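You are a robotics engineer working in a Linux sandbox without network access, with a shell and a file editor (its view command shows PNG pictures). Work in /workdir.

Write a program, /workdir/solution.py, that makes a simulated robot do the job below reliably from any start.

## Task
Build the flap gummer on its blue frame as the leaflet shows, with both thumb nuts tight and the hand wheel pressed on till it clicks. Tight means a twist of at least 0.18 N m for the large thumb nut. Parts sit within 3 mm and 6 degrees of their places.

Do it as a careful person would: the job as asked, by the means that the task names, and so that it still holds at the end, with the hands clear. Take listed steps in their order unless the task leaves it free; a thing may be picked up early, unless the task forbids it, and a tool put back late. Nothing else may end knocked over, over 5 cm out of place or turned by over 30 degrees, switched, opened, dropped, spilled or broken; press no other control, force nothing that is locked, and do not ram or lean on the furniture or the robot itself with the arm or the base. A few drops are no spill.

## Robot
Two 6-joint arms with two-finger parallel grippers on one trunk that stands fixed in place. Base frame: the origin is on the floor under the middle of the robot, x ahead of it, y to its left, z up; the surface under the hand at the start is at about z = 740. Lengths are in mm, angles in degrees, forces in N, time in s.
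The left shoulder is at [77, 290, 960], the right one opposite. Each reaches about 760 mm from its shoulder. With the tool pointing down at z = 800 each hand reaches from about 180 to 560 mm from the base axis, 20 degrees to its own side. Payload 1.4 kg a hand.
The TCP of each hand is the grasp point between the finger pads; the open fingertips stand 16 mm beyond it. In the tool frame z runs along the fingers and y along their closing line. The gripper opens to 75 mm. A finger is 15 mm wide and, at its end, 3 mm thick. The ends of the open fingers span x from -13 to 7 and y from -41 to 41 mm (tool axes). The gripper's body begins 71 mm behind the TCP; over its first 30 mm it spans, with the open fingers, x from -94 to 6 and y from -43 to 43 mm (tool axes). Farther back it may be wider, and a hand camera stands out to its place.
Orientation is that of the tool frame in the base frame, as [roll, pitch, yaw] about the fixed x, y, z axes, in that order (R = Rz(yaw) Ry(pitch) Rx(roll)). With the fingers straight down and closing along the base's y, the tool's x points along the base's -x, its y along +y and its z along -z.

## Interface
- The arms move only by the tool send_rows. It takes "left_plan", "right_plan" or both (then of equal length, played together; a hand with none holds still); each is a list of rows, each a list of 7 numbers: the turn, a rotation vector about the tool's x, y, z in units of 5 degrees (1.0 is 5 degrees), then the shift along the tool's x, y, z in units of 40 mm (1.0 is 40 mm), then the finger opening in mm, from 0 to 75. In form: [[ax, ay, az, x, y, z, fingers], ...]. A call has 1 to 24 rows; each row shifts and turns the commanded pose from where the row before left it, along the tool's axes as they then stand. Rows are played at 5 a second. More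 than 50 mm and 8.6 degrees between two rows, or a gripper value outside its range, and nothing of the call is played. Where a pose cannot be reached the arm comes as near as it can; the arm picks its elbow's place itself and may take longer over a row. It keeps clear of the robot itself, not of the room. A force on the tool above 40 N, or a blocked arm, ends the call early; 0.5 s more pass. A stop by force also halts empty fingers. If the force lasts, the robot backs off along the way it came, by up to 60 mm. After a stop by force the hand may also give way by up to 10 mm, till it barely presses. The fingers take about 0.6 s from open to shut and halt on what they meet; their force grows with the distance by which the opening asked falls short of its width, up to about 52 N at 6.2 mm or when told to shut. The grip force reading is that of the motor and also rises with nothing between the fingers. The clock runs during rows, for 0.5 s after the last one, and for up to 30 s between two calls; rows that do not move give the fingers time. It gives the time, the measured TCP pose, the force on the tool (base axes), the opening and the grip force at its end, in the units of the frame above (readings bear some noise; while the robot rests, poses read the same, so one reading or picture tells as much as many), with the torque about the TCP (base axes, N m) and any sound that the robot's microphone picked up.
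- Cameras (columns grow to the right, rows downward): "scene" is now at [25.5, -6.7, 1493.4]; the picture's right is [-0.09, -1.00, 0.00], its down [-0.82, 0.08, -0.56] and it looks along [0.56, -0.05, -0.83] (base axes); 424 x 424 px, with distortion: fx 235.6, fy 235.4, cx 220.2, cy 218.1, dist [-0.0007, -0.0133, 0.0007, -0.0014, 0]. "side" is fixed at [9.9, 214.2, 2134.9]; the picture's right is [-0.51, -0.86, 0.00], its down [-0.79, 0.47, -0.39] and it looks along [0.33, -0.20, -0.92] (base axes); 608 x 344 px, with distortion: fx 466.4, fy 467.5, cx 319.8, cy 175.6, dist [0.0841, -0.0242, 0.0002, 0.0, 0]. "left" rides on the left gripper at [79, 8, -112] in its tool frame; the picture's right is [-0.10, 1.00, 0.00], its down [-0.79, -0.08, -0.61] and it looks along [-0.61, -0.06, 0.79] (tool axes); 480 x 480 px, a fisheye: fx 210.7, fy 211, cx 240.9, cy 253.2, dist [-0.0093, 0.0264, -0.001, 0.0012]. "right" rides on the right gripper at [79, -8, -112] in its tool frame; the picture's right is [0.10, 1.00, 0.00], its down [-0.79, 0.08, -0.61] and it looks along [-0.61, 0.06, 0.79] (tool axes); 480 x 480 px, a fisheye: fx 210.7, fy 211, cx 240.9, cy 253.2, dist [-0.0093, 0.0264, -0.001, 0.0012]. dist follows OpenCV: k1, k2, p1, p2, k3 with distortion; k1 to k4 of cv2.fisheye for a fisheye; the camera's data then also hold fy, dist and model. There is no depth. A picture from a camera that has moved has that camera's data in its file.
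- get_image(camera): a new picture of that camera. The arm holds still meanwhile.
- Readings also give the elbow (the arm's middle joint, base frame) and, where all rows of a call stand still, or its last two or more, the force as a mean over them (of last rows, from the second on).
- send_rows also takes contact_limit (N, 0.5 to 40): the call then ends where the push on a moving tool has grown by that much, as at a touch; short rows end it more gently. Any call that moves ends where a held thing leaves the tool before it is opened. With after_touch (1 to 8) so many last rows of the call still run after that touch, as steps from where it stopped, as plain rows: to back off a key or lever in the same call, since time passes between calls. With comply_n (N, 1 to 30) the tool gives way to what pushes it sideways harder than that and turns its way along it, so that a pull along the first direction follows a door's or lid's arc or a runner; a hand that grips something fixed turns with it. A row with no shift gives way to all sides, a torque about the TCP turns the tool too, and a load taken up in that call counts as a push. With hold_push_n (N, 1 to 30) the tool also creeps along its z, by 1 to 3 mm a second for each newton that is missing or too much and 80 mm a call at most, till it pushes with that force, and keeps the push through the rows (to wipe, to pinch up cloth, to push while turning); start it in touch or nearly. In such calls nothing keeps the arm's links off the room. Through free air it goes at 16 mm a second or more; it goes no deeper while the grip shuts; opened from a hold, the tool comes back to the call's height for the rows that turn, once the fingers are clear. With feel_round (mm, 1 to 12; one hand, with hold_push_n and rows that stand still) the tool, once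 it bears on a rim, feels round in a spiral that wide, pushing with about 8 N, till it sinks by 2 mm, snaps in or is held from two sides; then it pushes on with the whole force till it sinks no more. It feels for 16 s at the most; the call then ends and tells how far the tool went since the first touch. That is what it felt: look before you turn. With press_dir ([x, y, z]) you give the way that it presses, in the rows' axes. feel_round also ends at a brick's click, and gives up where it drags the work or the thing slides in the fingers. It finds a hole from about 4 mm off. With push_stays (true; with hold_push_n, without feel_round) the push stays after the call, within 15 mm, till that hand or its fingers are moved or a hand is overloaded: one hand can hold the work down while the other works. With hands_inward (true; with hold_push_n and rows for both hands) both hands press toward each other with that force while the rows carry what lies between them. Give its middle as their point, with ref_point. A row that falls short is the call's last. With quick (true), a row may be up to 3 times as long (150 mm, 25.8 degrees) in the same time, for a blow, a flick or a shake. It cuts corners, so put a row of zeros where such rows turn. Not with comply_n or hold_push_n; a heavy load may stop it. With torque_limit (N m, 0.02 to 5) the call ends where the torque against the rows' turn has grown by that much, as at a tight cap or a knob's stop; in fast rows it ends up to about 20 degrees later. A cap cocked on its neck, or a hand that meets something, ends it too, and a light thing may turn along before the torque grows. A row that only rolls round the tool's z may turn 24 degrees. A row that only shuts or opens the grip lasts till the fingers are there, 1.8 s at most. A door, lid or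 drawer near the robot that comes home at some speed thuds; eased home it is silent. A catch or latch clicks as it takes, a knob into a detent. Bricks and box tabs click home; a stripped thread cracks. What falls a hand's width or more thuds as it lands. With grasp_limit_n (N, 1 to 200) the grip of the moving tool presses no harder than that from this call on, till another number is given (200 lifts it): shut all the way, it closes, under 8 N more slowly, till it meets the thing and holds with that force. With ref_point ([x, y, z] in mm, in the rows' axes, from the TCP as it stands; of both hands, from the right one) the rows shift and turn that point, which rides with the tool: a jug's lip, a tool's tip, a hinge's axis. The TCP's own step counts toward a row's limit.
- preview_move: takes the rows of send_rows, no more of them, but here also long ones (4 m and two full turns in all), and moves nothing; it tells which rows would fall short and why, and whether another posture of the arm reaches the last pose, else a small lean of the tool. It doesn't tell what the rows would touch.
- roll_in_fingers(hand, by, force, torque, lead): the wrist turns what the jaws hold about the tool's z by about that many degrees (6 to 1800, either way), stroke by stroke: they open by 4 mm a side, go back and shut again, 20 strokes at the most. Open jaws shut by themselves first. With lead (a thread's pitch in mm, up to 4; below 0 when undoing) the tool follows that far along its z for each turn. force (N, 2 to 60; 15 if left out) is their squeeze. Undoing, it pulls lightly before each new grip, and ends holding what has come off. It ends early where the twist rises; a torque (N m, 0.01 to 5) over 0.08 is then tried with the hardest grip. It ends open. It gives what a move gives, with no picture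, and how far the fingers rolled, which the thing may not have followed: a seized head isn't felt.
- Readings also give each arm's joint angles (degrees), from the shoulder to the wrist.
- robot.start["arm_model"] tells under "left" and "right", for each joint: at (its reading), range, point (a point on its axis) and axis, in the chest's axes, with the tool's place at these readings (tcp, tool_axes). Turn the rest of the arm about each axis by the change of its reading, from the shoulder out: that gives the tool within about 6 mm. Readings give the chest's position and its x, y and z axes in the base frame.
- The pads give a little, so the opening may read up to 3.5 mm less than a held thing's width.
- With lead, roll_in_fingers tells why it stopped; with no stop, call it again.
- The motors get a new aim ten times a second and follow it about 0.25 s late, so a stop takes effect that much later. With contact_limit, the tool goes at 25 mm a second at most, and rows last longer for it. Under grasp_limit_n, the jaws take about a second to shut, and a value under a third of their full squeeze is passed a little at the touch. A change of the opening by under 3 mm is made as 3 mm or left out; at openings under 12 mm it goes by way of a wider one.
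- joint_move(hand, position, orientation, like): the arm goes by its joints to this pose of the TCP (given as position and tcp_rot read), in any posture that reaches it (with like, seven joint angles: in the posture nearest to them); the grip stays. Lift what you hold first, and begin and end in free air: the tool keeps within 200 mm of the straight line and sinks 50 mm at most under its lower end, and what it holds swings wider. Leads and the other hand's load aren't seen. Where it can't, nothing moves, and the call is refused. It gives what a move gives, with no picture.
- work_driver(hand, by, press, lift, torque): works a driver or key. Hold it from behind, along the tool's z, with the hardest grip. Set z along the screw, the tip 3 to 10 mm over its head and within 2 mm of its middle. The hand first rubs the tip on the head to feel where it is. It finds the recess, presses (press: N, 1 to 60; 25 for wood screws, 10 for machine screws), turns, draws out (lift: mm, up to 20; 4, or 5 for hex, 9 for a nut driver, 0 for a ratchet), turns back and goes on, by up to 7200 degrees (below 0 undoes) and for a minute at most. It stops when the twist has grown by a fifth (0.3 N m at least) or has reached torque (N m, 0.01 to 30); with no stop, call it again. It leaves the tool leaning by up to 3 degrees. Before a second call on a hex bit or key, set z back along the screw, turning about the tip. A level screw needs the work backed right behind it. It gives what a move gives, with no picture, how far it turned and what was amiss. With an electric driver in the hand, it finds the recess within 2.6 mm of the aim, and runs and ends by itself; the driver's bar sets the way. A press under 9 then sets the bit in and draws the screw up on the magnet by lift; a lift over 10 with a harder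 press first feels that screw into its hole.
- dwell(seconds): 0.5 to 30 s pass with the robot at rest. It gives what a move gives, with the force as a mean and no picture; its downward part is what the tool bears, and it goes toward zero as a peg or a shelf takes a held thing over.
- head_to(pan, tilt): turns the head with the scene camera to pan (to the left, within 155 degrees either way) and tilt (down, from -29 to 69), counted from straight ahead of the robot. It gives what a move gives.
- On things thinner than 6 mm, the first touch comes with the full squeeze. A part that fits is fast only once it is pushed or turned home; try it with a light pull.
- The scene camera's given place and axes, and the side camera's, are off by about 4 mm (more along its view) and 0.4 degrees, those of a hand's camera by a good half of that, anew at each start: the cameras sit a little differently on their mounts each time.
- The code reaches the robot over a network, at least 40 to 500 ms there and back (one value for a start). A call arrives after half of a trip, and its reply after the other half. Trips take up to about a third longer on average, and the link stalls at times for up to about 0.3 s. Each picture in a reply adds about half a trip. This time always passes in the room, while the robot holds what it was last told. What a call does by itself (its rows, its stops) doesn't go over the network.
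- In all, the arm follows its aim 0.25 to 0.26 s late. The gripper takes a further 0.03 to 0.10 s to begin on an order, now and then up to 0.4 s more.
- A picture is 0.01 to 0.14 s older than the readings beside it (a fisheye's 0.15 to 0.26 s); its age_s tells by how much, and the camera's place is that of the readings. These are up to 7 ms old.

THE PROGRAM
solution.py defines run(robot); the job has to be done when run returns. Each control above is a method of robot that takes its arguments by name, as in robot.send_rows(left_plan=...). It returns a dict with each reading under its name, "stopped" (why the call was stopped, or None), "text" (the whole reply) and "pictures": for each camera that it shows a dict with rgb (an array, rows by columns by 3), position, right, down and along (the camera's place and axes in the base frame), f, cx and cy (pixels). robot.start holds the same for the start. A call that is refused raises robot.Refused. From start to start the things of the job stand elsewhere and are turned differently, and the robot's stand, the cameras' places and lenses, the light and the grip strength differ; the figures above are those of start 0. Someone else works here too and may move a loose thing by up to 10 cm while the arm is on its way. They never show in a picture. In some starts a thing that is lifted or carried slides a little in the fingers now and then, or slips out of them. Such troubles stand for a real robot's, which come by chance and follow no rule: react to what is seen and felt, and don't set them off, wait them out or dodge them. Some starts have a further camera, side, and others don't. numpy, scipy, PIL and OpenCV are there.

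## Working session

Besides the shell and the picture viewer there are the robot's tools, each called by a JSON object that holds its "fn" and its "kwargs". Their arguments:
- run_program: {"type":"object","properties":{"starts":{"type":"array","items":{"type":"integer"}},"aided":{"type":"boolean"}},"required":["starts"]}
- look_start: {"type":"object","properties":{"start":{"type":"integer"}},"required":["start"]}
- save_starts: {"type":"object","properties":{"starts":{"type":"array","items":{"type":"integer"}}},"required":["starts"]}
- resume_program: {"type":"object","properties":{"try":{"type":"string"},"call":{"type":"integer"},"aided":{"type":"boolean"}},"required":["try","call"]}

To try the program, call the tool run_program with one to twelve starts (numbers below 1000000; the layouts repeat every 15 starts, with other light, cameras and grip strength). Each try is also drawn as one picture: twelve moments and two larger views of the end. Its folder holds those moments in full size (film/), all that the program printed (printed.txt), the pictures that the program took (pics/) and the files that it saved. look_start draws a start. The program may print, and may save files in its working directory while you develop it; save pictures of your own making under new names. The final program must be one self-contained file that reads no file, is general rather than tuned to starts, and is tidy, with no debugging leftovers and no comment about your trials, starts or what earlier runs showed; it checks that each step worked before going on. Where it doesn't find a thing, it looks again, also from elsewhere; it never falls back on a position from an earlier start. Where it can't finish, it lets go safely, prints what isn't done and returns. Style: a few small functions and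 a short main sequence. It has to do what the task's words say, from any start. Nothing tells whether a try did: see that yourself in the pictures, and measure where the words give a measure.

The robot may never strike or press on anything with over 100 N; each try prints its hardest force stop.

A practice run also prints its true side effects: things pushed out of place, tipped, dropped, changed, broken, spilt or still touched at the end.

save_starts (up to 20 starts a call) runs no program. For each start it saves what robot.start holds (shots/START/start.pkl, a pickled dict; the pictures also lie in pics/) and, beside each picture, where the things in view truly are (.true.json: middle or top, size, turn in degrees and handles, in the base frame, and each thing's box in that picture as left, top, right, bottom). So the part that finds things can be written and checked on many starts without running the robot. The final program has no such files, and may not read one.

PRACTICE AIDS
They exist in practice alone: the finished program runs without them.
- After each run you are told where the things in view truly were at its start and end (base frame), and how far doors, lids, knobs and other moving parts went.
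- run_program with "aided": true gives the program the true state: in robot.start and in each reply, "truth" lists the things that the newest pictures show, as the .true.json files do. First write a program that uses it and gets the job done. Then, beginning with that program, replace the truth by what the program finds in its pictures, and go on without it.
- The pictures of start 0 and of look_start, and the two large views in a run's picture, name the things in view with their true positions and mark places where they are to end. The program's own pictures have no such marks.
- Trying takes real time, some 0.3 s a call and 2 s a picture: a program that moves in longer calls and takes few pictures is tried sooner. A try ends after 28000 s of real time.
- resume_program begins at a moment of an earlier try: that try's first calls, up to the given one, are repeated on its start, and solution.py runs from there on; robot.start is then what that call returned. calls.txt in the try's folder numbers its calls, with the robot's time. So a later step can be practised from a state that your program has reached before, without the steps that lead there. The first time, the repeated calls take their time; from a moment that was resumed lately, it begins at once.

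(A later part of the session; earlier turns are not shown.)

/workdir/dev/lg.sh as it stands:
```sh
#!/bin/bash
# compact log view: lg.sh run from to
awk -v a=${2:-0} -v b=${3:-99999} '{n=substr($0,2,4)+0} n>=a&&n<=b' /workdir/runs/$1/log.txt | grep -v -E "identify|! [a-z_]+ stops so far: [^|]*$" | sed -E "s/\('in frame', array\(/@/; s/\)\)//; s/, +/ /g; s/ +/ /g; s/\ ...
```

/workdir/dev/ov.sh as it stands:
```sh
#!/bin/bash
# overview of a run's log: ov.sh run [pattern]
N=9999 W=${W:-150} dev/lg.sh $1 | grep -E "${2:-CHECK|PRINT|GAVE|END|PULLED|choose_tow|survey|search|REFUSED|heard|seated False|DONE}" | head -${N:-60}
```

```bash
cd /workdir; cat src/b_things.py src/d_arm.py src/j_fasten.py
```

```text
# ---------------------------------------------------------------- the kit

# count: how many there are. rest: the height of the shape's origin when it lies ready. level, colour: where in the
# shape it is sought, and what shows there. period: the turn after which it looks the same (0: round). weight: in N.
# grips: the usual one first. gates: the heights in the frame at which it enters a fit. squeeze: the grip's force.
Kind = collections.namedtuple("Kind", "count rest level colour period weight grips gates squeeze", defaults=(0, (), (), FIRM))
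# The axis that the fingers close along, the width there, the height of the pads, the lowest level for the fingertips,
# how far along the part they may be from its middle, and where across it they close.
Grip = collections.namedtuple("Grip", "axis width height lowest reach across", defaults=(0, 0))
KINDS = {
    "frame": Kind(1, 0, 21.8, "blue", 360),
    "block": Kind(4, 0, 15, "bronze", 180, .8, [Grip("x", 20.6, 24, 1), Grip("y", 26.6, 24, 1)], [106]),
    "trough": Kind(1, 0, 22.8, "steel", 180, 1, [Grip("y", 50, 14, 6, 60), Grip("x", 2.5, 18, 13, 0, 75)], [110, 78, 28]),
    "brass roller": Kind(1, 25, 0, "brass", 360, 5.3, [Grip("y", 34, -2, -12, 20)], [114, 81]),
    "wiper": Kind(1, 0, 6.6, "yellow", 360, 1.5, [Grip("y", 8.2, 15, 13, 40)], [103, 59]),
    "red roller": Kind(1, 25, 0, "red", 180, 1.5, [Grip("y", 27.8, -1, -12, 40)], [114]),
    "cap": Kind(2, 0, 8.4, "steel", 180, .6, [Grip("y", 57.8, 4, 0), Grip("x", 22, 4, 0, 18)], [137, 120]),
    "buffer": Kind(2, 0, 9.3, "black", 0, 0, [Grip("y", 18, 4, 0)], [137], 9),
    "nut": Kind(2, 0, 12.1, "brass", 0, .4, [Grip("y", 25, 6, 0)], [137]),
    "wheel": Kind(1, 0, 23, "black", 0, .5, [Grip("y", 54, 19, 2)]),
    "table": Kind(1, 14, 5.8, "cream", 180, .7, [Grip("y", 56, 3, -1, 66)], [83.6]),
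    "fence": Kind(2, 0, 15.6, "orange", 180, .2, [Grip("y", 51.6, 6, 0), Grip("x", 14, 6, 0, 16)], [83.6]),
}
# Parts so small that a picture does not tell how far away they are.
SMALL = ("cap", "buffer", "nut", "fence")
# How the parts may come to lie after a fall, as turns of their shapes.
FALLS = {"block": [(90, 0, 0), (0, 90, 0), (180, 0, 0)], "fence": [(0, 90, 0)], "buffer": [(90, 0, 0)], "nut": [(90, 0, 0)],
         "wheel": [(40, 0, 0), (180, 0, 0)], "table": [(0, 0, 0)], "brass roller": [(0, 0, 0)], "red roller": [(0, 0, 0)]}
# The leaflet's steps: each part with its seat in the frame's axes.
STEPS = [
    *[("block", shift(s * 90, 15.4, 45.5)) for s in BOTH],
    ("trough", shift(0, 15.4, 23)),
    ("brass roller", shift(0, 15.4, 54.5)),
    ("wiper", shift(0, 53.3, 48.5)),
    *[("block", shift(s * 90, 15.4, 76.5)) for s in BOTH],
    ("red roller", shift(0, 15.4, 85.5)),
    *[("cap", shift(s * 90, 15.4, 108.5)) for s in BOTH],
    *[("buffer", shift(s * 90, 35.4, 117.2)) for s in BOTH],
    *[("nut", shift(s * 90, 35.4, 127)) for s in BOTH],
    ("wheel", pose(about("y", 90), (106, 15.4, 54.5))),
    ("table", shift(0, -37.1, 64)),
    *[("fence", shift(s * 66, -37.1, 69.8)) for s in BOTH],
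]


class Thing:
    """A thing on the bench, or one that rides on a hand or on the frame."""

    def __init__(self, kind, where):
        self.kind, self.shape, self.on, self.local = kind, SHAPES[kind], None, where

    @property
    def pose(self):
        return self.on.pose @ self.local if self.on else self.local

    @property
    def place(self):
        return self.pose[:3, 3]

    @property
    def corners(self):
        return carry(self.pose, self.shape.corners)

    def put(self, where, on=None):
        self.on, self.local = on, inv(on.pose) @ where if on else where


@functools.lru_cache
def symmetries(kind):
    """The turns that leave a part as it was."""
    period = KINDS[kind].period or 15
    rolls = np.arange(0, 360, 15) if "roller" in kind else [0]
    return pose(about("z", np.arange(0, 360, period))[:, None] @ about("x", rolls)).reshape(-1, 4, 4)


def alike(kind, where, wanted):
    """Of the poses that are as good as where, the one that is turned most like wanted."""
    poses = where @ symmetries(kind)
    return poses[(poses * wanted)[:, :3, :3].sum((1, 2)).argmax()]


def stances(kind):
    """The ways a thing may rest on the bench; in the first it lies ready."""
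    shape, fallen = SHAPES[kind], [turn(fall) for fall in FALLS.get(kind, ())]
    return [shift(z=KINDS[kind].rest), *[pose(r, [*-r[:2] @ shape.middle, -(shape.corners @ r[2]).min()]) for r in fallen]]


def levelled(kind, where):
    """The pose of a thing that rests on the bench, nearest to a measured one."""
    ways = (np.array(stances(kind))[:, None] @ symmetries(kind)).reshape(-1, 4, 4)
    flat = where @ inv(ways)
    yaws = np.degrees(np.arctan2(flat[:, 1, 0] - flat[:, 0, 1], flat[:, 0, 0] + flat[:, 1, 1]))
    poses = on_bench(0, 0, yaws) @ ways
    poses[:, :2, 3] = where[:2, 3]
    return poses[norm(difference(where, poses)).argmin()]


# ---------------------------------------------------------------- arms

LOWEST = np.array([-145, -88, -72, -178, -80, -118.0])
HIGHEST = np.array([145, 118, 85, -2, 80, 118.0])
UPPER_ARM, FOREARM, WRIST, TOOL = np.array([(0, 0, 264), (245, 0, 60), (0, 0, -74), (-44, 0, -166.3)])
# For each joint: its stiffness in N mm a degree, the middle and half the width of the band of aims in which friction
# holds it, by how much it scatters in a small step, and by how many rows it trails the shoulder.
STIFFNESS = np.array([1400, 1400, 1400, 175, 175, 175])
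SAG, SLACK = np.array([0, -.3, -.15, 0, 0, 0]), np.array([.33, 1.5, .85, 1.1, 1.1, .8])
SCATTER, LAG = np.array([.07, .25, .25, .14, .1, .12]), np.array([0, 0, 0, .6, .6, .6])


def links(side, joints):
    """The poses of elbow, wrist and tool for the joint angles of the left (side 1) or right (-1) arm."""
    swing, shoulder, elbow, pitch, roll, spin = np.moveaxis(joints, -1, 0)
    elbow = (shift(60, 300 * side, 960) @ pose(about("z", swing)) @ pose(about("y", shoulder), (20, 0, 0))
             @ pose(about("y", elbow), UPPER_ARM))
    wrist = elbow @ pose(about("y", pitch), FOREARM)
    return elbow, wrist, wrist @ pose(about("x", roll) @ about("z", spin), WRIST) @ pose(DOWN, TOOL)


def inverse(side, tool):
    """The joint angles for one or many poses of the tool; out of reach, the elbow's goes beyond its range."""
    rotation = tool[..., :3, :3] @ DOWN
    x, y, z = np.moveaxis(tool[..., :3, 3] - rotation @ TOOL - [60, 300 * side, 960], -1, 0)
    swing = np.arctan2(y, x)
    cos, sin = np.cos(swing)[..., None], np.sin(swing)[..., None]
    ahead, aside = cos * rotation[..., 0, :] + sin * rotation[..., 1, :], cos * rotation[..., 1, :] - sin * rotation[..., 0, :]
    pitch = np.arctan2(ahead[..., 2], rotation[..., 2, 2])
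    x, z, upper, fore = np.hypot(x, y) - 20 + 74 * np.sin(pitch), z + 74 * np.cos(pitch), norm(UPPER_ARM), norm(FOREARM)
    bend = np.arccos(np.clip((x * x + z * z - upper ** 2 - fore ** 2) / (2 * upper * fore), -1, 1))
    shoulder = np.arctan2(x, z) - np.arctan2(fore * np.sin(bend), upper + fore * np.cos(bend))
    elbow = bend - np.arctan2(FOREARM[0], FOREARM[2])
    return np.degrees(np.stack([swing, shoulder, elbow, pitch - shoulder - elbow, -np.arcsin(aside[..., 2].clip(-1, 1)),
                                np.arctan2(aside[..., 0], aside[..., 1])], -1))


class Hand:
    """One arm with its gripper and camera. It is steered by its joint angles, which are soft and stick."""

    def __init__(self, robot, name):
        self.robot, self.name, self.side = robot, name, 1 if name == "left" else -1
        self.shoulder = np.array([60, 300 * self.side, 960])
        self.offsets, self.sag, self.slack = np.zeros(6), SAG, SLACK
        self.lead, self.opening, self.squeeze, self.held, self.heard = np.zeros(6), 75.0, FIRM, None, ""
        self.read(robot.start)
        self.aim = self.joints
        camera = robot.start["pictures"][name]
        axes = turn(rotvec(np.transpose([camera["right"], camera["down"], camera["along"]])))
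        self.mount = inv(self.pose) @ pose(axes, camera["position"])

    def read(self, reply):
        name, side = self.name, self.side
        rough = np.delete(reply[name + "_joint angles"], 2) * [-side, 1, 1, 1, side, side] - [0, 0, 90, 90, 90 * side, 0]
        rotation = Rotation.from_euler("xyz", reply[name + "_tcp_rot"], degrees=True).as_matrix()
        self.joints = np.clip(inverse(side, pose(rotation, reply[name + "_position"])), rough - .1, rough + .1)
        self.gap, self.reply = reply[name + "_width"], reply
        self.heard += "".join(row for row in reply["text"].splitlines() if "heard" in row)

    def tool_at(self, joints):
        return links(self.side, joints + self.offsets)[2]

    @property
    def pose(self):
        return self.tool_at(self.joints)

    @property
    def eye(self):
        return (self.pose @ self.mount)[:3, 3]

    @property
    def gripping(self):
        return self.gap > 1.2 and self.reply[self.name + "_grip_force"] > 4

    def joints_for(self, tool):
        return inverse(self.side, tool) - self.offsets

    def margin(self, tool):
        """How far the joints stay from the ends of their ranges at these poses; the elbow's counts less."""
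        joints = self.joints_for(tool)
        return (np.minimum(joints - LOWEST, HIGHEST - joints) * [1, 1, .5, 1, 1, 1]).min(-1)

    def nearest(self, tool):
        """The joint angles for a pose, which is leant outward as far as the reach demands."""
        axis = unit(np.cross(tool[:3, 3] - self.shoulder, UP))
        leant = pose(turn(np.outer(np.arange(0, 60, .5), axis)) @ tool[:3, :3], tool[:3, 3])
        return np.clip(self.joints_for(leant[np.minimum(self.margin(leant), 1.5).argmax()]), LOWEST, HIGHEST)

    def hull(self, joints, gap):
        """Points on fingers, gripper and forearm."""
        elbow, wrist, tool = links(self.side, joints + self.offsets)
        under = [(x, y, z) for x, z in ((40, -35), (100, 15), (160, 25), (220, 20)) for y in (-25, 25)]
        motors = [(x, y, z) for x in (-95, -30, 35) for y in (-30, 30) for z in (-105, -30)]
        gripper = np.vstack([finger_points(round(gap)), HOUSING])
        return np.concatenate([carry(tool, gripper), carry(elbow, under), carry(wrist, motors)], -2)

    def slopes(self, joints, place):
        """How the tool turns, and how a place on it shifts, for a degree of each joint."""
        tools = self.tool_at(joints + np.eye(7, 6, -1) / 100)
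        marks = tools @ inv(tools[0]) @ shift(*place)
        return difference(marks[0], marks[1:]) * 100

    def look(self):
        return View(self.robot.get_image(camera=self.name)["pictures"][self.name], self)

    def jump(self, joints):
        """Goes by the joints; afterwards the aim is known for certain."""
        goal = links(self.side, joints)[2]
        angles = Rotation.from_matrix(goal[:3, :3]).as_euler("xyz", degrees=True)
        with contextlib.suppress(self.robot.Refused):
            self.read(self.robot.joint_move(hand=self.name, position=goal[:3, 3].tolist(), orientation=angles.tolist()))
        self.aim = joints

    def rows(self, aims):
        """The rows that lead the aim through these joint angles."""
        rows = []
        for aim in np.clip(aims, LOWEST, HIGHEST):
            for count in itertools.count(1):
                poses = links(self.side, np.linspace(self.aim, aim, count + 1))[2]
                steps = difference(poses[:-1], poses[1:])
                if norm(steps[:, :3]).max() < 8.4 and norm(steps[:, 3:]).max() < 48:
                    break
            rows += [[*step.tolist(), float(self.opening)] for step in steps / [5, 5, 5, 40, 40, 40]]
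            self.aim = aim
        return rows

    def play(self, aims, again=True):
        rows = self.rows(aims)
        for first in range(0, len(rows), 24):
            self.read(self.robot.send_rows(grasp_limit_n=self.squeeze, **{self.name + "_plan": rows[first:first + 24]}))
            if self.reply["stopped"] or "out of reach" in self.reply["text"]:
                reason = self.reply["stopped"] or "out of reach"
                self.jump(self.joints)
                if again and "left the tool" in reason and (self.gripping or not self.held):
                    return self.play(aims[norm(np.array(aims) - self.aim).argmin():], False)
                raise Trouble(f"the {self.name} arm was stopped: {reason}")

    def give(self, joints, place, force, torque=(0, 0, 0)):
        """By how much the joints give way when the tool exerts a force at a place, and a torque in N mm."""
        slopes = self.slopes(joints, place)
        return (np.degrees(slopes[:, 3:]) @ force + slopes[:, :3] @ torque) / STIFFNESS

    def bias(self, joints):
        """By how much the aim has to lead the joints to bear the arm and what it holds, and to push as intended."""
        if not self.held:
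            return self.sag + self.lead
        place = (self.tool_at(joints) @ self.held.local)[:3, 3]
        return self.sag + self.lead + self.give(joints, place, UP * KINDS[self.held.kind].weight)

    def follow(self, path, free=True):
        """Drags the joints through these angles, then lets them rest in the middle of their friction. In free air,
        what they fall short by corrects the idea of that friction."""
        aims, start, stuck, way = [], self.joints, self.joints, np.zeros(6)
        for goal, speed in zip(path, np.gradient([start, *path, path[-1]], axis=0)[1:]):
            moving = np.abs(goal - stuck) > .08
            way, stuck = np.where(moving, np.sign(goal - stuck), way), np.where(moving, goal, stuck)
            rest = stuck + self.bias(stuck)
            aims.append(rest + way * self.slack + LAG * speed)
        self.play([*aims, *[rest + way * self.slack] * 2, rest])
        if free:
            short = np.clip(way * (stuck - self.joints), -.8, .8)
            short = np.where(np.abs(self.joints - start) < .1, np.maximum(short, .3 * SLACK * np.abs(way)), short)
            self.slack = np.clip(self.slack + .4 * short, .7 * SLACK, 1.8 * SLACK)
            self.sag = np.clip(self.sag + .3 * short * way, SAG - SLACK, SAG + SLACK)

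    def glide(self, path, pace=1.0, free=True):
        """Follows a path of joint angles with a soft start and stop; pace 1 is about 170 mm a second."""
        path = np.vstack([self.joints, *path])
        tools = self.tool_at(path)
        steps = difference(tools[:-1], tools[1:])
        gone = np.cumsum([0, *np.maximum(norm(steps[:, :3]) / 6.5, norm(steps[:, 3:]) / 34) + 1e-6]) / pace
        count = int(gone[-1] + min(4, 1 + 2 * gone[-1]))
        speeds = np.minimum(np.minimum(np.arange(count), np.arange(count)[::-1]) + .7, 3.5)
        times = np.cumsum(speeds) / speeds.sum() * gone[-1]
        self.follow(np.transpose([np.interp(times, gone, angles) for angles in path.T]), free)

    def way(self, start, goal):
        return [self.nearest(tool) for tool in line(start, goal)]

    def move(self, goal, pace=1.0, free=True):
        self.glide(self.way(self.pose, goal), pace, free)

    def grip(self, opening, squeeze=FIRM):
        rows, self.opening, self.squeeze = 3 + int(abs(opening - self.gap) / 25), opening, squeeze
        self.play([self.joints + self.bias(self.joints)] * rows)

    def settle(self, goal, place, spread, dip=False, tries=6):
        """Brings the tool to a pose with as few joints as will do. spread: the turns and the shifts at a place
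        that are tolerable. With dip the shoulder stays, so that the goal is reached later by that joint alone."""
        for _ in range(tries):
            here = carry(self.pose @ inv(goal), place)[0]
            error = np.r_[rotvec(goal @ inv(self.pose)), place - here] / spread
            slopes, choices = self.slopes(self.joints, here) / spread, []
            for moved in itertools.product((0, 1), (1,) if dip else (0, 1), *[(0, 1)] * 4):
                step = np.linalg.lstsq(slopes.T * moved, error, rcond=None)[0]
                noise = SCATTER * norm(slopes) * moved * [1, not dip, 1, 1, 1, 1]
                choices.append((norm(error - step @ slopes) ** 2 + noise @ noise + .2 * sum(moved), step))
            step = min(choices, key=lambda choice: choice[0])[1] * [1, not dip, 1, 1, 1, 1]
            if np.abs(step).max() < .08 or choices[0][0] < 1.2:
                return
            self.follow([self.joints + step + np.sign(step.round(3)) * .05])

    def dip(self, place, depth):
        """Lowers a place on the tool by the shoulder alone, which keeps the other joints' errors out of it."""
        angle = -depth / self.slopes(self.joints, place)[1, 5]
        self.glide([self.joints + np.eye(6)[1] * angle], .1, False)


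# ---------------------------------------------------------------- thumb nuts and hand wheel

# The twist, in N mm, that counts as tight: well over what is asked, since the joints' friction blurs the reading.
TIGHT = 380


def sweep(hand, axis, tool):
    """The tool's poses in a clockwise turn about the z axis of a pose, as far as the arm follows."""
    tools = axis @ pose(about("z", -np.arange(0, 240, 5))) @ inv(axis) @ tool
    return tools[:max(2, np.argmin(np.r_[strain(hand, tools, 5) < 9, False]))]


def longest_sweep(hand, axis):
    """The longest turn with the fingers around a nut; a slight tilt keeps the wrist over the stud."""
    sweeps = [(sweep(hand, axis, axis @ pose(about("z", yaw) @ about("y", -tilt) @ DOWN, 6 * UP) @ PAD), tilt)
              for yaw in range(0, 360, 5) for tilt in (0, 6, 12, 20, 30)]
    return max(sweeps, key=lambda item: len(item[0]) - abs(item[1] - 12) / 4)[0]


def twist(hand, tools):
    """Turns what the fingers hold, pressing lightly. Gives the torque at the end, by how far the joints fell short."""
    path = hand.joints_for(tools)
    hand.lead = hand.give(hand.joints, tools[0, :3, 3], -4 * UP)
    hand.glide(path[1:], 1.25, False)
    hand.lead = np.zeros(6)
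    return STIFFNESS * (path[-1] - hand.joints) @ (path[-1] - path[-2]) / 5


def tighten(hand, tools):
    """Turns the nut with a firm grip, a little at a time, till it is tight or the stroke ends."""
    hand.grip(0)
    return any(twist(hand, tools[first:first + 13]) > TIGHT for first in range(0, len(tools) - 1, 12))


def screw_on(work, hand, seat):
    """Sets the held nut on its stud and turns it, stroke by stroke, till it is tight."""
    nut, frame, gate = hand.held, work.frame, KINDS["nut"].gates[0]
    arrive(work, hand, shift(z=gate + 30 - seat[2, 3]) @ seat)
    with contextlib.suppress(Trouble):
        enter(work, hand, seat, gate, 1.9)
        twist(hand, sweep(hand, pose(place=nut.place), hand.pose))
    if hand.gripping and work.in_frame(nut)[2] > gate - 1.5:
        raise Trouble("the nut does not go on its stud")
    let_go(work, hand, frame, 30 * UP)
    stroke, height = inv(frame.pose) @ longest_sweep(hand, frame.pose @ seat), 6.5
    travel(work, hand, shift(z=35) @ frame.pose @ stroke[0])
    see_frame(work, hand.look(), 10)
    hand.opening = 45
    lower(hand, frame.pose @ stroke[0])
    for _ in range(1400 // len(stroke)):
        off = see_mounted(work, hand.look(), nut, seat, (height, 0, 3, 7))
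        if off is None:
            raise Trouble("the nut is not on its stud")
        height, tools = off[5], frame.pose @ stroke
        hand.settle(tools[0], nut.place, np.array([2, 2, 4, 1.2, 1.2, 2]), tries=2)
        if height > 3:
            hand.grip(0, 20)
            twist(hand, tools)
        elif tighten(hand, tools):
            return release(hand)
        hand.grip(45)
        hand.glide(hand.joints_for(tools[norm(hand.joints_for(tools) - hand.joints).argmin()::-1]), 1.25)
        hand.jump(hand.aim)
    raise Unfinished("the nut does not get tight")


def push_home(hand, way):
    """Pushes what the fingers hold along a direction, harder and harder, till it snaps in."""
    start, hand.heard = hand.pose, ""
    for force in range(4, 33, 4):
        hand.lead = hand.give(hand.joints, hand.held.place, force * way)
        hand.move(shift(*way * ((hand.pose - start)[:3, 3] @ way + 2)) @ start, .1, False)
        if "snap" in hand.heard or "click" in hand.heard:
            return True
    return False


def thread(work, hand, seat):
    """Slides the held wheel along the shaft's axis; tells whether it went over the shaft's end."""
    for out in (17, 14, 12, 10, 8, 6):
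        line_up(work, hand, shift(out) @ seat, False)
        if work.in_frame(hand.held)[0] < seat[0, 3] + 9:
            return True
    return False


def press_on(work, hand, seat):
    """Slides the held hand wheel on to the roller's shaft and presses till it clicks."""
    frame = work.frame
    arrive(work, hand, shift(32, 0, 12) @ seat)
    lower(hand, holding(hand, frame.pose @ shift(19) @ seat))
    for y, z in ((0, 0), (0, 0), (0, 1.3), (0, -1.3), (1.3, 0), (-1.3, 0)):
        with contextlib.suppress(Trouble):
            if thread(work, hand, shift(0, y, z) @ seat) and push_home(hand, -frame.pose[:3, 0]):
                return let_go(work, hand, frame, frame.pose[:3, :3] @ [30, 0, 30])
        if not hand.gripping:
            break
        hand.lead = np.zeros(6)
        lower(hand, holding(hand, frame.pose @ shift(19) @ seat), False)
    raise Trouble("the hand wheel does not click")
```

```bash
cd /workdir; for s in 49 84 42 53 59 47 18 52 31; do echo == $s; N=30 W=120 dev/ov.sh 021_start$s "CHECK|PRINT|GAVE|END|FAR|REFUSED|heard|DONE"; done
```

```text
== 49
88 CHECKPOINT nearer
88 FAR trough [751 124 52] 713.2347363049371 inf
103 FAR after [(array([709 107 53]) np.float64(38.201840598529685]
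103 CHECKPOINT frame
223 CHECKPOINT 2
229 PRINT Trying again since the trough is not where it was.
259 PRINT Trying again since something is in the way of the trough.
407 GAVE UP 2 the trough could not be fitted
== 84
95 CHECKPOINT nearer
95 FAR table [789 293 131] 729.2255035850001 inf
110 FAR after [(array([748 322 133]) np.float64(47.82858710700985]
110 CHECKPOINT 15
130 PRINT Trying again since something is in the way of the table.
279 PRINT Trying again since something is in the way of the table.
310 PRINT Trying again since something is in the way of the table.
430 GAVE UP 15 the table could not be fitted
== 42
78 CHECKPOINT nearer
78 FAR fence [793 -205 70] 738.6579035327692 inf
94 PRINT Trying again since the fence is not where it was.
104 FAR after [(array([522 -198 14]) np.float64(8.734947550638662 (array([739 -223 -23]) inf)]
104 CHECKPOINT frame
116 PRINT Trying again since the fingers did not get the buffer.
213 PRINT Trying again since the fingers did not get the buffer.
== 53
78 CHECKPOINT frame
92 PRINT Trying again since something is in the way of the block.
153 PRINT Trying again since the fingers did not get the buffer.
179 CHECKPOINT 0
208 CHECKPOINT 1
236 CHECKPOINT 3
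272 CHECKPOINT 14
337 ! send_rows heard: snap
340 CHECKPOINT 4
349 PRINT Trying again since the left arm was stopped: out of reach.
== 59
78 CHECKPOINT frame
210 CHECKPOINT 8
235 CHECKPOINT 10
245 PRINT Trying again since the fingers did not get the buffer.
266 PRINT Trying again since the fingers did not get the buffer.
286 PRINT Trying again since the fingers did not get the buffer.
298 PRINT Trying again since the buffer is not where it was.
316 PRINT Trying again since the fingers did not get the buffer.
325 GAVE UP 10 the buffer could not be fitted
325 CHECKPOINT 12
371 PRINT Trying again since the nut is not on its stud.
== 47
91 CHECKPOINT nearer
91 FAR cap [709 -554 83] 696.9502568860737 67.06767232134939
106 FAR after [(array([342 -567 107]) np.float64(8.159197010153044 (array([662 -545 84]) np.float64(14.291487827006339))
106 CHECKPOINT frame
119 PRINT Trying again since the fingers did not get the buffer.
195 PRINT Trying again since the fingers did not get the buffer.
234 PRINT Trying again since the fingers did not get the buffer.
252 PRINT Trying again since the fingers did not get the buffer.
282 CHECKPOINT 8
381 PRINT Trying again since the cap does not go in.
== 18
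128 CHECKPOINT frame
235 CHECKPOINT 0
260 CHECKPOINT 1
287 CHECKPOINT 3
328 CHECKPOINT 14
641 PRINT Trying again since the hand wheel does not click.
948 PRINT Trying again since the hand wheel does not click.
1315 PRINT Trying again since the hand wheel does not click.
1501 ! send_rows heard: snap
== 52
105 CHECKPOINT frame
253 CHECKPOINT 0
285 CHECKPOINT 1
309 CHECKPOINT 3
== 31
84 CHECKPOINT frame
183 PRINT Trying again since the fingers did not get the buffer.
222 PRINT Trying again since the buffer is not where it was.
341 PRINT Trying again since the buffer is not where it was.
```

```bash
cd /workdir; N=40 dev/lg.sh 021_start59 235 270; echo; grep -h "grip 0/9" runs/021_*/log.txt | cut -c1-100
```

```text
235 fit frame 0.46 moved [-0.1 -0.3 0.2 -0.1 -0.2 -0.8] z 1.9 
235 fit cap 0.56 moved [-0.1 0.4 0.1 0 0.7 3.7] @[-0.1 0.4 0.1 -90 16.1 112.2] TRUE [-89.9 15.3] foot 110 tilt 0
235 fit cap 0.56 moved [-0.5 0.2 0 -0.3 0.6 -1.3] @[-0.5 0.2 0 -90.3 16 113.2] TRUE [-89.9 15.3] foot 110 tilt 0
235 fit cap 0.55 moved [-0.9 0.4 -0.1 -0.7 0.6 -6.2] @[-0.9 0.4 -0.1 -90.7 16 114.3] TRUE [-89.9 15.3] foot 110 tilt 0
235 fit cap 0.54 moved [-1.5 -7.4 -0.6 0.8 0.4 -11.8] @[-1.5 -7.4 -0.6 -89.2 15.8 116.7] TRUE [-89.9 15.3] foot 110 tilt 0
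235 fit cap 0.34 moved [-1.5 -1.2 -1 -3.7 2.6 -4.1] @[-1.5 -1.2 -1 -93.7 18 134.4] TRUE [-89.9 15.3] foot 110 tilt 0
235 see_mounted [-0.1 0.4 0.1 0.7 0.2 3.7] 
235 mount 
235 CHECKPOINT 10
235 plan buffer 15.2 r w18 t20 c0 [487 -618]>[414 24] q[55 45 -19 -33 -19 100] 
235 plan buffer 23.0 r w18 t40 c0 [615 -551]>[320 156] q[62 47 10 -101 0 2] || l w18 t20 c0 [320 156]>[414 24] q[-50 39 -7 -35 21 -96] 
239 fit buffer 0.79 moved [0.2 -0.3 0 3.5 -2.1 1.1] z 1.1 
241 fit buffer 0.75 moved [-0.3 -0.3 0 -2.2 -0.4 -0.3] z 0.8 
243 settle 1 calls left [-0.1 0.2 -0.1 0.2 -0.7 0]
244 dip 17.2 went 7.5 F [-1.2 0.5 2.3]
244 along sight 0.4
245 grip 0/9 -> 32.6 0.0 z 20.7 F [-0.4 -0.2 -0.8]
245 pick TROUBLE the fingers did not get the buffer
245 PRINT Trying again since the fingers did not get the buffer.
246 grip 0/9 -> 15.8 6.4 z 20.8 F [-0.2 -0.1 0.1]
247 grip 36/200 -> 35.9 0.0 z 20.8 F [0.5 0.5 0.4]
255 search 21 missing [] offsets [-0.2 -0.3 0.2 1.6 -1.1 -2] [-1.3 -0.1 0.3 4.2 -0.3 -2] 
255 recover 
255 plan buffer 23.0 r w18 t40 c0 [615 -551]>[320 156] q[62 47 10 -101 0 2] || l w18 t20 c0 [320 156]>[414 24] q[-50 39 -7 -35 21 -96] 
255 plan buffer 15.5 r w18 t20 c0 [494 -620]>[414 24] q[55 45 -19 -33 -19 100] 
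259 fit buffer 0.78 moved [0.6 -0.7 0 -3.7 2 2] z 2.0 
261 fit buffer 0.72 moved [0.1 0.5 0 -1 0.2 -0.7] z 1.3 
264 settle 2 calls left [-0.3 -0.6 0.1 0.7 -1.1 0]
265 dip 19.2 went 8.9 F [-3.7 3.9 1.0]
265 along sight 0.8
266 grip 0/9 -> 18.9 0.2 z 22.2 F [-2.6 2.8 0.6]
266 pick TROUBLE the fingers did not get the buffer
266 PRINT Trying again since the fingers did not get the buffer.
267 grip 0/9 -> 15.3 9.2 z 23.5 F [-2.8 2.3 -0.2]
268 grip 35/200 -> 35.4 0.0 z 23.7 F [-3.2 2.6 -0.1]

[ 183  369.6]    grip 0/9 -> 32.0 0.0 z 20.3 F [1.3, -0.5, -1.0]
[ 184  370.9]    grip 0/9 -> 15.5 8.1 z 20.4 F [0.6, -0.2, -0.2]
[ 259  530.1]    grip 0/9 -> 15.8 5.7 z 23.5 F [3.7, 4.0, -0.2]
[ 268  550.3]    grip 0/9 -> 14.9 9.8 z 24.4 F [-0.4, -0.5, -0.2]
[ 116  233.9]    grip 0/9 -> 31.7 0.2 z 22.8 F [0.6, 0.2, -0.3]
[ 117  235.3]    grip 0/9 -> 14.9 9.6 z 22.8 F [0.8, 0.0, 1.0]
[ 213  417.6]    grip 0/9 -> 32.7 0.0 z 24.3 F [-0.2, 0.4, -0.6]
[ 214  419.0]    grip 0/9 -> 15.8 4.8 z 24.5 F [-0.4, 1.1, 0.2]
[ 262  521.0]    grip 0/9 -> 16.5 8.5 z 24.1 F [2.0, -0.5, 1.1]
[ 270  538.2]    grip 0/9 -> 16.2 7.0 z 22.9 F [-1.0, -2.0, 0.7]
[ 119  244.5]    grip 0/9 -> 33.1 0.0 z 21.5 F [0.9, 0.4, -0.6]
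[ 120  245.9]    grip 0/9 -> 16.2 5.7 z 21.5 F [0.3, 0.5, -0.5]
[ 195  393.2]    grip 0/9 -> 33.1 0.0 z 19.7 F [-0.1, -0.3, 0.9]
[ 196  394.6]    grip 0/9 -> 15.4 11.4 z 19.7 F [-0.3, -0.8, 0.4]
[ 234  470.0]    grip 0/9 -> 33.4 0.2 z 23.0 F [1.0, 0.9, 0.1]
[ 235  471.5]    grip 0/9 -> 15.1 9.0 z 23.1 F [0.1, -0.2, -0.5]
[ 252  502.3]    grip 0/9 -> 24.1 0.1 z 19.1 F [-0.6, -0.1, 0.0]
[ 253  504.1]    grip 0/9 -> 15.1 9.3 z 19.2 F [-1.6, -0.4, 0.1]
[ 153  333.1]    grip 0/9 -> 32.9 0.1 z 19.0 F [-0.7, -0.8, 0.7]
[ 154  334.7]    grip 0/9 -> 15.0 18.9 z 19.1 F [-1.2, -0.3, 0.5]
[ 245  511.3]    grip 0/9 -> 32.6 0.0 z 20.7 F [-0.4, -0.2, -0.8]
[ 246  512.8]    grip 0/9 -> 15.8 6.4 z 20.8 F [-0.2, -0.1, 0.1]
[ 266  551.2]    grip 0/9 -> 18.9 0.2 z 22.2 F [-2.6, 2.8, 0.6]
[ 267  552.5]    grip 0/9 -> 15.3 9.2 z 23.5 F [-2.8, 2.3, -0.2]
[ 286  589.3]    grip 0/9 -> 33.0 0.1 z 20.7 F [-3.1, 1.7, -0.2]
[ 287  590.8]    grip 0/9 -> 16.2 6.5 z 20.8 F [-0.5, 0.1, -0.4]
[ 316  643.7]    grip 0/9 -> 32.1 0.1 z 20.2 F [0.2, 0.3, -0.1]
[ 317  645.2]    grip 0/9 -> 15.5 6.6 z 20.4 F [0.1, 0.6, -0.1]
```

```bash
cd /workdir; N=30 dev/lg.sh 021_start53 78 95; echo; N=30 dev/lg.sh 021_start84 110 132
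```

```text
78 survey 21 missing [] offsets [0.2 -0.2 0 1.5 0.7 -1.9] [-0.3 -0.1 -0.3 0.7 1.8 -0.2] cpu34
78 CHECKPOINT frame
78 choose_tow [454 -10 -86] > [387 11 -73] n 1 cost 5 way ['block'] 
78 plan block 16.6 r w26.6 t0 c0 [280 -1]>[304 -604] q[-45 41 9 -50 -2 75] || r w20.6 t10 c0 [304 -604]>[428 -70] q[32 40 -10 -40 -4 -14] 
81 fit block 0.60 moved [-0.5 -0.3 -0.4 0.9 1.4 3.7] z 3.7 
83 fit block 0.61 moved [0.1 -0.1 0.1 -0.4 -0.2 0.2] z 3.9 
84 settle 0 calls left [0.1 -0.1 0 1.3 0.8 -0]
85 grip 0/200 -> 26.2 59.5 z 37.2 F [-0.5 0.2 1.3]
86 pick True 
90 fit block 0.71 moved [0.4 1 0 0.4 0.2 -0.8] @[-0.8 -1.6 -64 583.8 -196.6 29.7] TRUE [582.8 -194.3] foot 28 tilt 0
91 lower off [0.1 0.1 -0.2 -1.1 -0.6 -2.5] 
92 set_down TROUBLE something is in the way of the block
92 PRINT Trying again since something is in the way of the block.

110 fit table 0.46 moved [-0.4 2.5 0.6 -11.8 -2.4 3] z 17.0 
110 draw_nearer 
110 FAR after [(array([748 322 133]) np.float64(47.82858710700985]
110 CHECKPOINT 15
110 plan table 41.2 l w56 t45 c5 [761 337]>[128 760] q[92 32 45 -118 -21 -26] || l w56 t10 c0 [128 760]>[392 366] q[10 24 23 -54 -7 -57] 
113 fit table 0.50 moved [-0.4 1.9 -1.5 -4.4 4.4 -1.5] z 15.7 
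115 fit table 0.45 moved [0.2 3.3 0.8 0.1 -0.9 2.5] z 18.2 
117 settle 1 calls left [0.2 -0.1 0 1.2 -0.6 0]
118 dip 10.9 went 3.7 F [0.9 0.5 -0.7]
118 along sight -2.3
119 settle 0 calls left [0 0.6 0 0.6 0.2 0]
120 dip 19.8 went 8.2 F [-3.2 -0.3 0.7]
120 along sight 2.5
121 grip 0/200 -> 55.0 54.2 z 25.1 F [-1.9 0.3 -0.1]
122 pick True 
126 fit table 0.24 moved [-0.4 -6.8 -0.7 3.3 0 9] @[4.5 5 -75 -465.2 52.8 38.8] TRUE [-462.4 41.9] foot 17 tilt 10
126 fit table 0.33 moved [-0.5 -6.7 -0.7 -1.8 0 7.5] @[4.5 4.9 -75 -462.5 43.1 37.5] TRUE [-462.4 41.9] foot 17 tilt 10
126 fit table 0.26 moved [-0.3 -7.2 -0.3 0.1 0 9.3] @[4.7 5.4 -74.6 -465.7 54.6 39.1] TRUE [-462.4 41.9] foot 17 tilt 10
126 fit table 0.62 moved [-2.4 -9.9 1.2 -1 1.1 14.3] @[8.2 6.4 -73 -465.1 48.4 39.1] TRUE [-462.4 41.9] foot 17 tilt 10
126 fit table 0.61 moved [-2.2 2 1.5 -2.7 1.1 -1.8] @[8.2 6.4 -73 -465.1 48.4 39.1] TRUE [-462.4 41.9] foot 17 tilt 10
126 fit table 0.19 moved [-0.6 1 1 -6.9 -0.3 0.8] @[-8.3 -12 -73 -461.2 39.7 21.1] TRUE [-462.4 41.9] foot 17 tilt 10
129 lower off [-0.3 -0.3 0 -2.2 0.6 -0.8] 
130 set_down TROUBLE something is in the way of the table
130 PRINT Trying again since something is in the way of the table.
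```

```bash
cd /workdir; cat dev/replay.py; cat dev/show.py | head -40; cat src/a_geometry.py | grep -n "^def \|^[A-Z]\|^class" ; grep -h -B3 "set_down TROUBLE some" runs/021_*/log.txt | cut -c1-170
```

```text
# reconstruct aims and joints from a run's dump
from off import *
def calls(run):
    f=open(f'/workdir/runs/{run}/dump.pkl','rb');D=[]
    while 1:
        try:D.append(pickle.load(f))
        except EOFError:break
    return D
def joints(r,name):
    h=Hand.__new__(Hand);h.name=name;h.side=1 if name=='left' else -1;h.heard='';h.read({**r,'text':''});return h.joints
def trace(run,name):
    side=1 if name=='left' else -1;cmd=None;out=[]
    for d in calls(run):
        if d[0]!='call' or d[2]=='get_image': continue
        _,n,fn,k,r=d;aims=[]
        if fn=='joint_move' and k['hand']==name:
            cmd=pose(Rotation.from_euler('xyz',k['orientation'],degrees=True).as_matrix(),k['position']);aims=[inverse(side,cmd)]
        elif fn=='send_rows' and name+'_plan' in k and cmd is not None:
            for row in k[name+'_plan']:
                cmd=cmd@nudge(np.array(row[:6])*[5,5,5,40,40,40]);aims.append(inverse(side,cmd))
        if aims: out.append((n,fn,np.array(aims),joints(r,name),r))
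    return out
if __name__=='__main__':
    import sys
    T=trace(sys.argv[1],sys.argv[2]);lo,hi=int(sys.argv[3]),int(sys.argv[4])
    for (_,_,_,q0,_),(n,fn,A,q,r) in zip(T,T[1:]):
        if lo<=n<=hi: print(f'{n:4d} {len(A):2d} lead',(A[-2]-q0) if len(A)>1 else '','moved',q-q0,'rest',A[-1]-q)
# show.py RUN n... : overlays of the fits at these calls -> /tmp/o.png ; env C=0 no crop, K=kind
from replay import *
import sys,json,os
def looks(run):
    D=calls(run);pics=sorted((f for f in glob.glob(f'/workdir/runs/{run}/pics/*.png') if not os.path.basename(f).startswith('000')),key=lambda f:int(os.path.basename(f).split('_')[0]))
    L=[d for d in D if d[0]=='look'];pics=pics[len(pics)-len(L):] if len(pics)>len(L) else pics
    return D,{l[1]:(l,p) for l,p in zip(L,pics)}
def mkview(l,p,H={}):
    c=json.load(open(p[:-4]+'.json'));c['rgb']=cv2.imread(p)[...,::-1];c.setdefault('f',c.get('fx'));h=fake(l[2],l[6]);h.joints,h.gap,h.offsets=l[3:6];return View(c,h)
if __name__=='__main__':
    D,L=looks(sys.argv[1]);ims=[];size=int(os.environ.get('S',480))
    for n in map(int,sys.argv[2:]):
        n=max(k for k in L if k<=n);v=mkview(*L[n]);F={d[7]:d for d in D if d[0]=='fit' and d[1]==n and d[7]==os.environ.get('K',d[7])}
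        im=overlay(v,[(SHAPES[k],d[9],[Thing(*t) for t in d[12]]) for k,d in F.items()],size/480,os.environ.get('C','1')=='1',size).copy();cv2.putText(im,str(n),(5,20),0,.7,(255,255,0),2);ims.append(im)
    save('/tmp/o.png',grid(ims,int(os.environ.get('G',3))))
13:BENCH = 740.0
14:FIRM = 200
15:DOWN = np.diag([-1.0, 1, -1])
16:UP = np.array([0.0, 0, 1])
19:class Trouble(Exception):
23:class Unfinished(Exception):
29:def turn(vector):
33:def rotvec(rotation):
37:def about(axis, angle):
41:def pose(rotation=np.eye(3), place=(0, 0, 0)):
47:def shift(x=0, y=0, z=0):
51:def on_bench(x, y, yaw):
55:def nudge(six):
60:def difference(a, b):
66:def carry(where, points):
70:def unit(vector):
74:def norm(vector):
78:def line(a, b, step=12.0):
[ 255  584.9]    fit trough 0.32 moved [-1.7  0.2  0.1 -0.2 -2.6  3.3] ('in frame', array([   9.4,    5.3,   55. , -422.8,  198.6,   26.4])) TRUE [-407.3  195.9] foot 29 
[ 255  584.9]    fit trough 0.52 moved [ 3.1  0.5 -0.  -0.2 -1.6 -0. ] ('in frame', array([  -8.4,   -3.7,   54.9, -416. ,  193.8,   24.3])) TRUE [-407.3  195.9] foot 29 
[ 258  593.2] lower off [ 1.   0.5  0.6 -6.7 -4.8 -3. ] 
[ 259  595.9] set_down TROUBLE something is in the way of the trough
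[ 259  595.9] PRINT Trying again, since something is in the way of the trough.
[ 263  606.3]    fit trough 0.57 moved [ 0.  -0.1 -0.1 -0.3 -0.5  0.1] ('in frame', array([   1.4,   -0.3,  -26.6, -191.7,  342.7,   35.4])) TRUE [-182.1  339.6] foot 31 
[ 265  611.7] lower off [ -0.2  -0.7  -0.1 -13.   -0.1  -2.7] 
[ 266  614.5] set_down TROUBLE something is in the way of the trough
--
[  86  184.0] pick True 
[  90  192.8]    fit block 0.71 moved [ 0.4  1.   0.   0.4  0.2 -0.8] ('in frame', array([  -0.8,   -1.6,  -64. ,  583.8, -196.6,   29.7])) TRUE [ 582.8 -194.3] foot 28 t
[  91  195.8] lower off [ 0.1  0.1 -0.2 -1.1 -0.6 -2.5] 
[  92  198.3] set_down TROUBLE something is in the way of the block
--
[ 126  253.0]    fit table 0.61 moved [-2.2  2.   1.5 -2.7  1.1 -1.8] ('in frame', array([   8.2,    6.4,  -73. , -465.1,   48.4,   39.1])) TRUE [-462.4   41.9] foot 17 t
[ 126  253.0]    fit table 0.19 moved [-0.6  1.   1.  -6.9 -0.3  0.8] ('in frame', array([  -8.3,  -12. ,  -73. , -461.2,   39.7,   21.1])) TRUE [-462.4   41.9] foot 17 t
[ 129  259.9] lower off [-0.3 -0.3  0.  -2.2  0.6 -0.8] 
[ 130  262.3] set_down TROUBLE something is in the way of the table
[ 130  262.3] PRINT Trying again, since something is in the way of the table.
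[ 135  274.5]    fit table 0.76 moved [-0.7  0.  -0.   0.1  0.  -0. ] ('in frame', array([  4.5,  -7. ,  12.9, 282.8, 202.1,  49.7])) TRUE [281.4 196. ] foot 33 tilt 8
[ 137  278.2] lower off [-2.3 -3.1  1.6  7.4 -4.   4.7] 
[ 138  280.6] set_down TROUBLE something is in the way of the table
--
[ 273  549.2] pick True 
[ 276  555.3]    fit table 0.65 moved [ -0.9  -0.4   0.1 -15.6  -0.1   7.5] ('in frame', array([  -0.9,   -0.4,   14.7,  239.2, -131.4,   37.4])) TRUE [ 230.5 -134.9] foo
[ 278  559.9] lower off [ 0.1 -0.1 -0.1 -0.7  1.1 -0.4] 
[ 279  562.1] set_down TROUBLE something is in the way of the table
--
[ 302  606.2] pick True 
[ 306  615.6]    fit table 0.68 moved [  0.  -11.7  -0.2   1.4  -0.2  13. ] ('in frame', array([   7.3,  -10. ,   74.1, -447.9,  233.6,   40. ])) TRUE [-448.3  225.7] foo
[ 309  622.6] lower off [-0.5 -0.7  0.2 -5.7  3.6 -3.4] 
[ 310  625.1] set_down TROUBLE something is in the way of the table
--
[ 315  637.6]    fit table 0.43 moved [-0.5 -3.7 -0.7 -1.7 -0.9  3.6] ('in frame', array([  7.8, -21.2,  26.6, 276.5, 210.2,  59.1])) TRUE [272.9 205.9] foot 23 tilt 25
[ 315  637.6]    fit table 0.03 moved [ 0.2  0.6 -0.   0.1  0.1 -0.3] ('in frame', array([  1.3,   6.6,  28.4, 276.4, 212.7,  32.5])) TRUE [272.9 205.9] foot 23 tilt 25
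[ 322  652.0] lower off [ -9.  -22.6   2.4   6.2  -0.3   7.1] 
[ 323  654.2] set_down TROUBLE something is in the way of the table
```

```bash
cd /workdir; cat src/f_planning.py
```

```text
# ---------------------------------------------------------------- planning

Grasp = collections.namedtuple("Grasp", "tool width length cost")
Leg = collections.namedtuple("Leg", "hand grasp opening source target")
PAD = shift(2, 0, -9)


def clearance(points, things):
    """How far each set of points keeps from the things and the robot's mount, which count as solid down to the bench."""
    gaps = np.full(points.shape[:-1], 25.0)
    for thing in [*things, Thing("mount", on_bench(0, 0, 0))]:
        shape, where, corners = thing.shape, thing.pose, thing.corners
        near = ((points > corners.min(0) - [25, 25, 200]) & (points < corners.max(0) + 25)).all(-1)
        if near.any():
            normals = shape.normals @ where[:3, :3].T
            offsets = shape.offsets + normals @ where[:3, 3] + 1e3 * (normals[:, 2] < -.3)
            outside = points[near].astype(np.float32) @ normals.T.astype(np.float32) - offsets.astype(np.float32)
            gaps[near] = np.minimum(gaps[near], np.maximum.reduceat(outside, shape.first, 1).min(1))
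    return gaps.min(-1)


@functools.lru_cache
def grasps(kind):
    """The ways to hold a part: the tool's pose in the part's axes, and how far from their pads the fingers still
    flank it. Those at 45 degrees also suit a fallen part."""
    found, tip, size = [], finger(1, 0)[0].corners, SHAPES[kind].high
    flips = (0, 180) if KINDS[kind].period == 360 else (0,)
    tilts = (*range(-50, 51, 10), -45, 45, 53, 56, 59, *([-135, 135] if kind == "block" else []))
    for axis, width, height, lowest, reach, across in KINDS[kind].grips:
        half = size[int(axis == "x")]
        for flip, tilt in itertools.product(flips, tilts):
            offs = {-reach: 5, reach: 5, 0: 0} | ({3 - half: 12} if tilt >= 50 and "roller" not in kind else {})
            for off, cost in offs.items():
                tool = pose(about("y", -tilt) @ DOWN, (off, across, height)) @ PAD
                x, _, z = carry(tool, tip).T
                beyond = max(0, (x * np.sign(tilt)).max() - half + .5) * np.sign(tilt) * (tilt % 90 == 45)
                raised = max(0, lowest - z.min()) if abs(tilt) < 90 else min(0, size[2] - .5 - z.max())
                tool = shift(-beyond, 0, raised) @ tool
                x, _, z = carry(tool, finger_points(0)).T
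                length = np.abs(x[z < size[2] + 2].clip(-half, half) - off).max()
                if length < half or not across:
                    tool = pose(about("z", flip + 90 * (axis == "x"))) @ tool
                    found.append(Grasp(tool, width, length, cost + across / 10))
    return found


def strain(hand, tools, rise):
    """How awkward it is for an arm to take these poses and to rise straight up from them."""
    tilts = np.degrees(np.arccos(-tools[..., 2, 2].clip(-1, 1)))
    costs, able = np.full(tilts.shape, np.inf), tilts < 62
    margins = np.minimum(hand.margin(tools[able]), hand.margin(shift(z=rise) @ tools[able]))
    stretch = np.maximum(-46 - hand.joints_for(tools[able])[..., 2], 0)
    costs[able] = np.where(margins > 1.5, 8 * np.exp(-np.abs(margins) / 8) + stretch / 2, np.inf)
    return costs + (tilts / 40) ** 2


def yielding(hand, tool, force):
    """How far the command has to lead the tool for it to exert a force, as a cost; too long a lead stops the arm."""
    joints = hand.joints_for(tool)
    led = joints + hand.give(joints, tool[:3, 3], force)
    lead = norm((hand.tool_at(led) - tool)[:3, 3])
    return lead / 15 if lead < 120 and (led > LOWEST).all() and (led < HIGHEST).all() else np.inf


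def crowding(hand, tool, gap, things, least):
    """How near the hand comes to the things and the bench at this pose, as a cost."""
    hull = hand.hull(hand.joints_for(tool), gap)
    heights = hull[:, 2] - BENCH
    room = min(clearance(hull, things), np.where(norm(hull - tool[:3, 3]) < 60, 10 * heights + 20, heights - 1).min())
    return 5 * np.exp(-room / 3) if room > least else np.inf


class Station:
    """Places at which a part may rest, with what it costs to have each hand and grasp there. The fingers open by
    play on each side. A part that really lies askew to a place is turned into it as they shut. Poses like those of
    earlier mishaps cost more."""

    def __init__(self, work, kind, places, things, rise=30, play=8, least=2, really=None):
        self.hands, self.grasps, self.things, self.least = work.hands, grasps(kind), things, least
        self.poses = np.reshape(places, (-1, 1, 4, 4)) @ symmetries(kind)
        self.tools = self.poses[:, :, None] @ np.array([grasp.tool for grasp in self.grasps])
        widths, lengths = np.transpose([(grasp.width, grasp.length) for grasp in self.grasps])
        extra, pads = 0, self.tools @ inv(PAD)
        if really is not None:
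            back = (really @ inv(places))[:, None, None]
            askew, off = np.arccos(back[..., 0, 0].clip(-1, 1)), norm((back @ pads - pads)[..., :2, 3])
            widths = widths / np.cos(askew) + 2 * lengths * np.tan(askew) + 2 * off
            extra = np.where((widths < 68) & (off < 8), 25 * askew + off, np.inf)
        self.openings = np.broadcast_to(np.minimum(widths + 2 * play, 75), self.tools.shape[:3])
        for tool in work.mishaps:
            extra = extra + 4 * (np.abs((self.tools - tool)[..., :2, :]) < [.3, .3, .3, 40]).all((-1, -2))
        self.costs = np.array([strain(hand, self.tools, rise) + extra for hand in self.hands])
        self.checked = np.zeros(self.costs.shape, bool)

    def best(self):
        """The cost for each place and each pair of hand and grasp."""
        return np.hstack(self.costs.min(2))

    def check(self, place, pair):
        """Gives the part's best pose for this pair, the opening, and whether the cost already included the crowding."""
        side, grasp = divmod(pair, len(self.grasps))
        at = side, place, self.costs[side, place, :, grasp].argmin(), grasp
        known, self.checked[at] = self.checked[at], True
        if not known:
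            self.costs[at] += crowding(self.hands[side], self.tools[at[1:]], self.openings[at[1:]], self.things, self.least)
        return self.poses[at[1:3]], self.openings[at[1:]], known


def route(*stations):
    """The cheapest way of a part through these stations, as its cost and its legs."""
    hands, ways = stations[0].hands, stations[0].grasps
    price = np.tile([grasp.cost for grasp in ways], len(hands)) + 8
    for _ in range(800):
        totals, choices = np.zeros(1), []
        for here, there in zip(stations, stations[1:]):
            holding = totals[:, None] + here.best() + price
            arriving = holding.min(0) + there.best()
            totals = arriving.min(1)
            choices.insert(0, (here, there, holding.argmin(0), arriving.argmin(1)))
        if not np.isfinite(totals.min()):
            break
        place, legs, sure = totals.argmin(), [], True
        for here, there, origins, pairs in choices:
            pair, (side, grasp) = pairs[place], divmod(pairs[place], len(ways))
            (target, _, a), (source, opening, b) = there.check(place, pair), here.check(origins[pair], pair)
            place, sure = origins[pair], sure and a and b
            legs.insert(0, Leg(hands[side], ways[grasp], opening, source, target))
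        if sure:
            return totals.min(), legs
    return np.inf, []


def start_station(work, part):
    """Where a part lies, also as turned about its middle or, if it is long, about an end."""
    yaws = [] if "roller" in part.kind or not KINDS[part.kind].period else [-15, 15, -30, 30, -42, 42]
    pivots = carry(part.pose, [(x, 0, 0) for x in (0, -75, 75) if abs(x) < part.shape.high[0]])
    places = [pose(about("z", yaw), pivot) @ shift(*-pivot) @ part.pose for yaw in yaws for pivot in pivots]
    return Station(work, part.kind, np.array([part.pose, *places]), work.besides(part), really=part.pose)


def seat_station(work, kind, where, things):
    """A part's seat. It is best seen from above and in the usual grip; a nut needs room to turn, the wheel a firm push."""
    rise = max(KINDS[kind].gates, default=0) + 12 + BENCH - where[2, 3]
    station = Station(work, kind, where, things, max(rise, 25), 3, -2)
    if kind == "nut":
        arcs = np.cumprod([np.roll(station.costs < 9, i, 2) for i in range(14)], 0).sum(0) + .01
        station.costs += 20 / arcs + 200 / arcs.max((2, 3), keepdims=True) - 220 / 14
    sight = station.tools[..., :3, :3] @ (inv(PAD) - work.hands[0].mount)[:3, 3]
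    slant = norm(sight[..., :2]) / np.maximum(-sight[..., 2], 1)
    station.costs += 8 * np.clip(slant - .7, 0, 3) if kind in SMALL else 3 * np.clip(slant - 1.5, 0, 3) * (kind != "wheel")
    station.costs += [0 if grasp.width == KINDS[kind].grips[0].width else 10 if kind in SMALL else np.inf for grasp in station.grasps]
    for at in np.argwhere(np.isfinite(station.costs)) if kind == "wheel" else ():
        station.costs[tuple(at)] += yielding(work.hands[at[0]], station.tools[tuple(at[1:])], -28 * where[:3, 2])
    return station


def free_station(work, part, ways):
    """Free places on the bench at which a part may be set down in these stances."""
    bench, shape, places = work.bench, part.shape, []
    room = bench.room([*work.reserved, *(thing.corners for thing in work.besides(part))])
    reach = np.min([norm(bench.places - hand.shoulder[:2]) for hand in work.hands], 0)
    merit = np.where(room > 20 + shape.high[:2].min(), np.minimum(room - shape.radius, 45) - np.abs(reach - 390) / 6, -np.inf)
    while len(places) < 36 and merit.max() > -150:
        places.append(bench.places.reshape(-1, 2)[merit.argmax()])
        merit[norm(bench.places - places[-1]) < 50] = -np.inf
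    poses = [on_bench(*place, yaw) @ shift(z=-carry(way, shape.corners)[:, 2].min()) @ way
             for place in places for way in ways for yaw in range(0, KINDS[part.kind].period or 1, 30)]
    poses = [where for where in poses if bench.at(room, carry(where, shape.points[::5])).min() > 20]
    return Station(work, part.kind, poses or [on_bench(2000, 0, 0)], work.besides(part))


def plan(work, part, goal, direct=True):
    """The cost and the legs that take a part to its goal, straight or by way of free places."""
    source = start_station(work, part)
    routes = [route(source, goal) if direct else (np.inf, [])]
    if routes[0][0] > 21 and "roller" not in part.kind:
        upright = free_station(work, part, stances(part.kind)[:1])
        first = free_station(work, part, stances(part.kind)[1:3]) if part.pose[2, 2] < -.5 else upright
        routes += [route(source, first, goal)]
        routes += [route(source, first, upright, goal)] if routes[1][0] > 36 else []
    return min(routes, key=lambda item: item[0])
```

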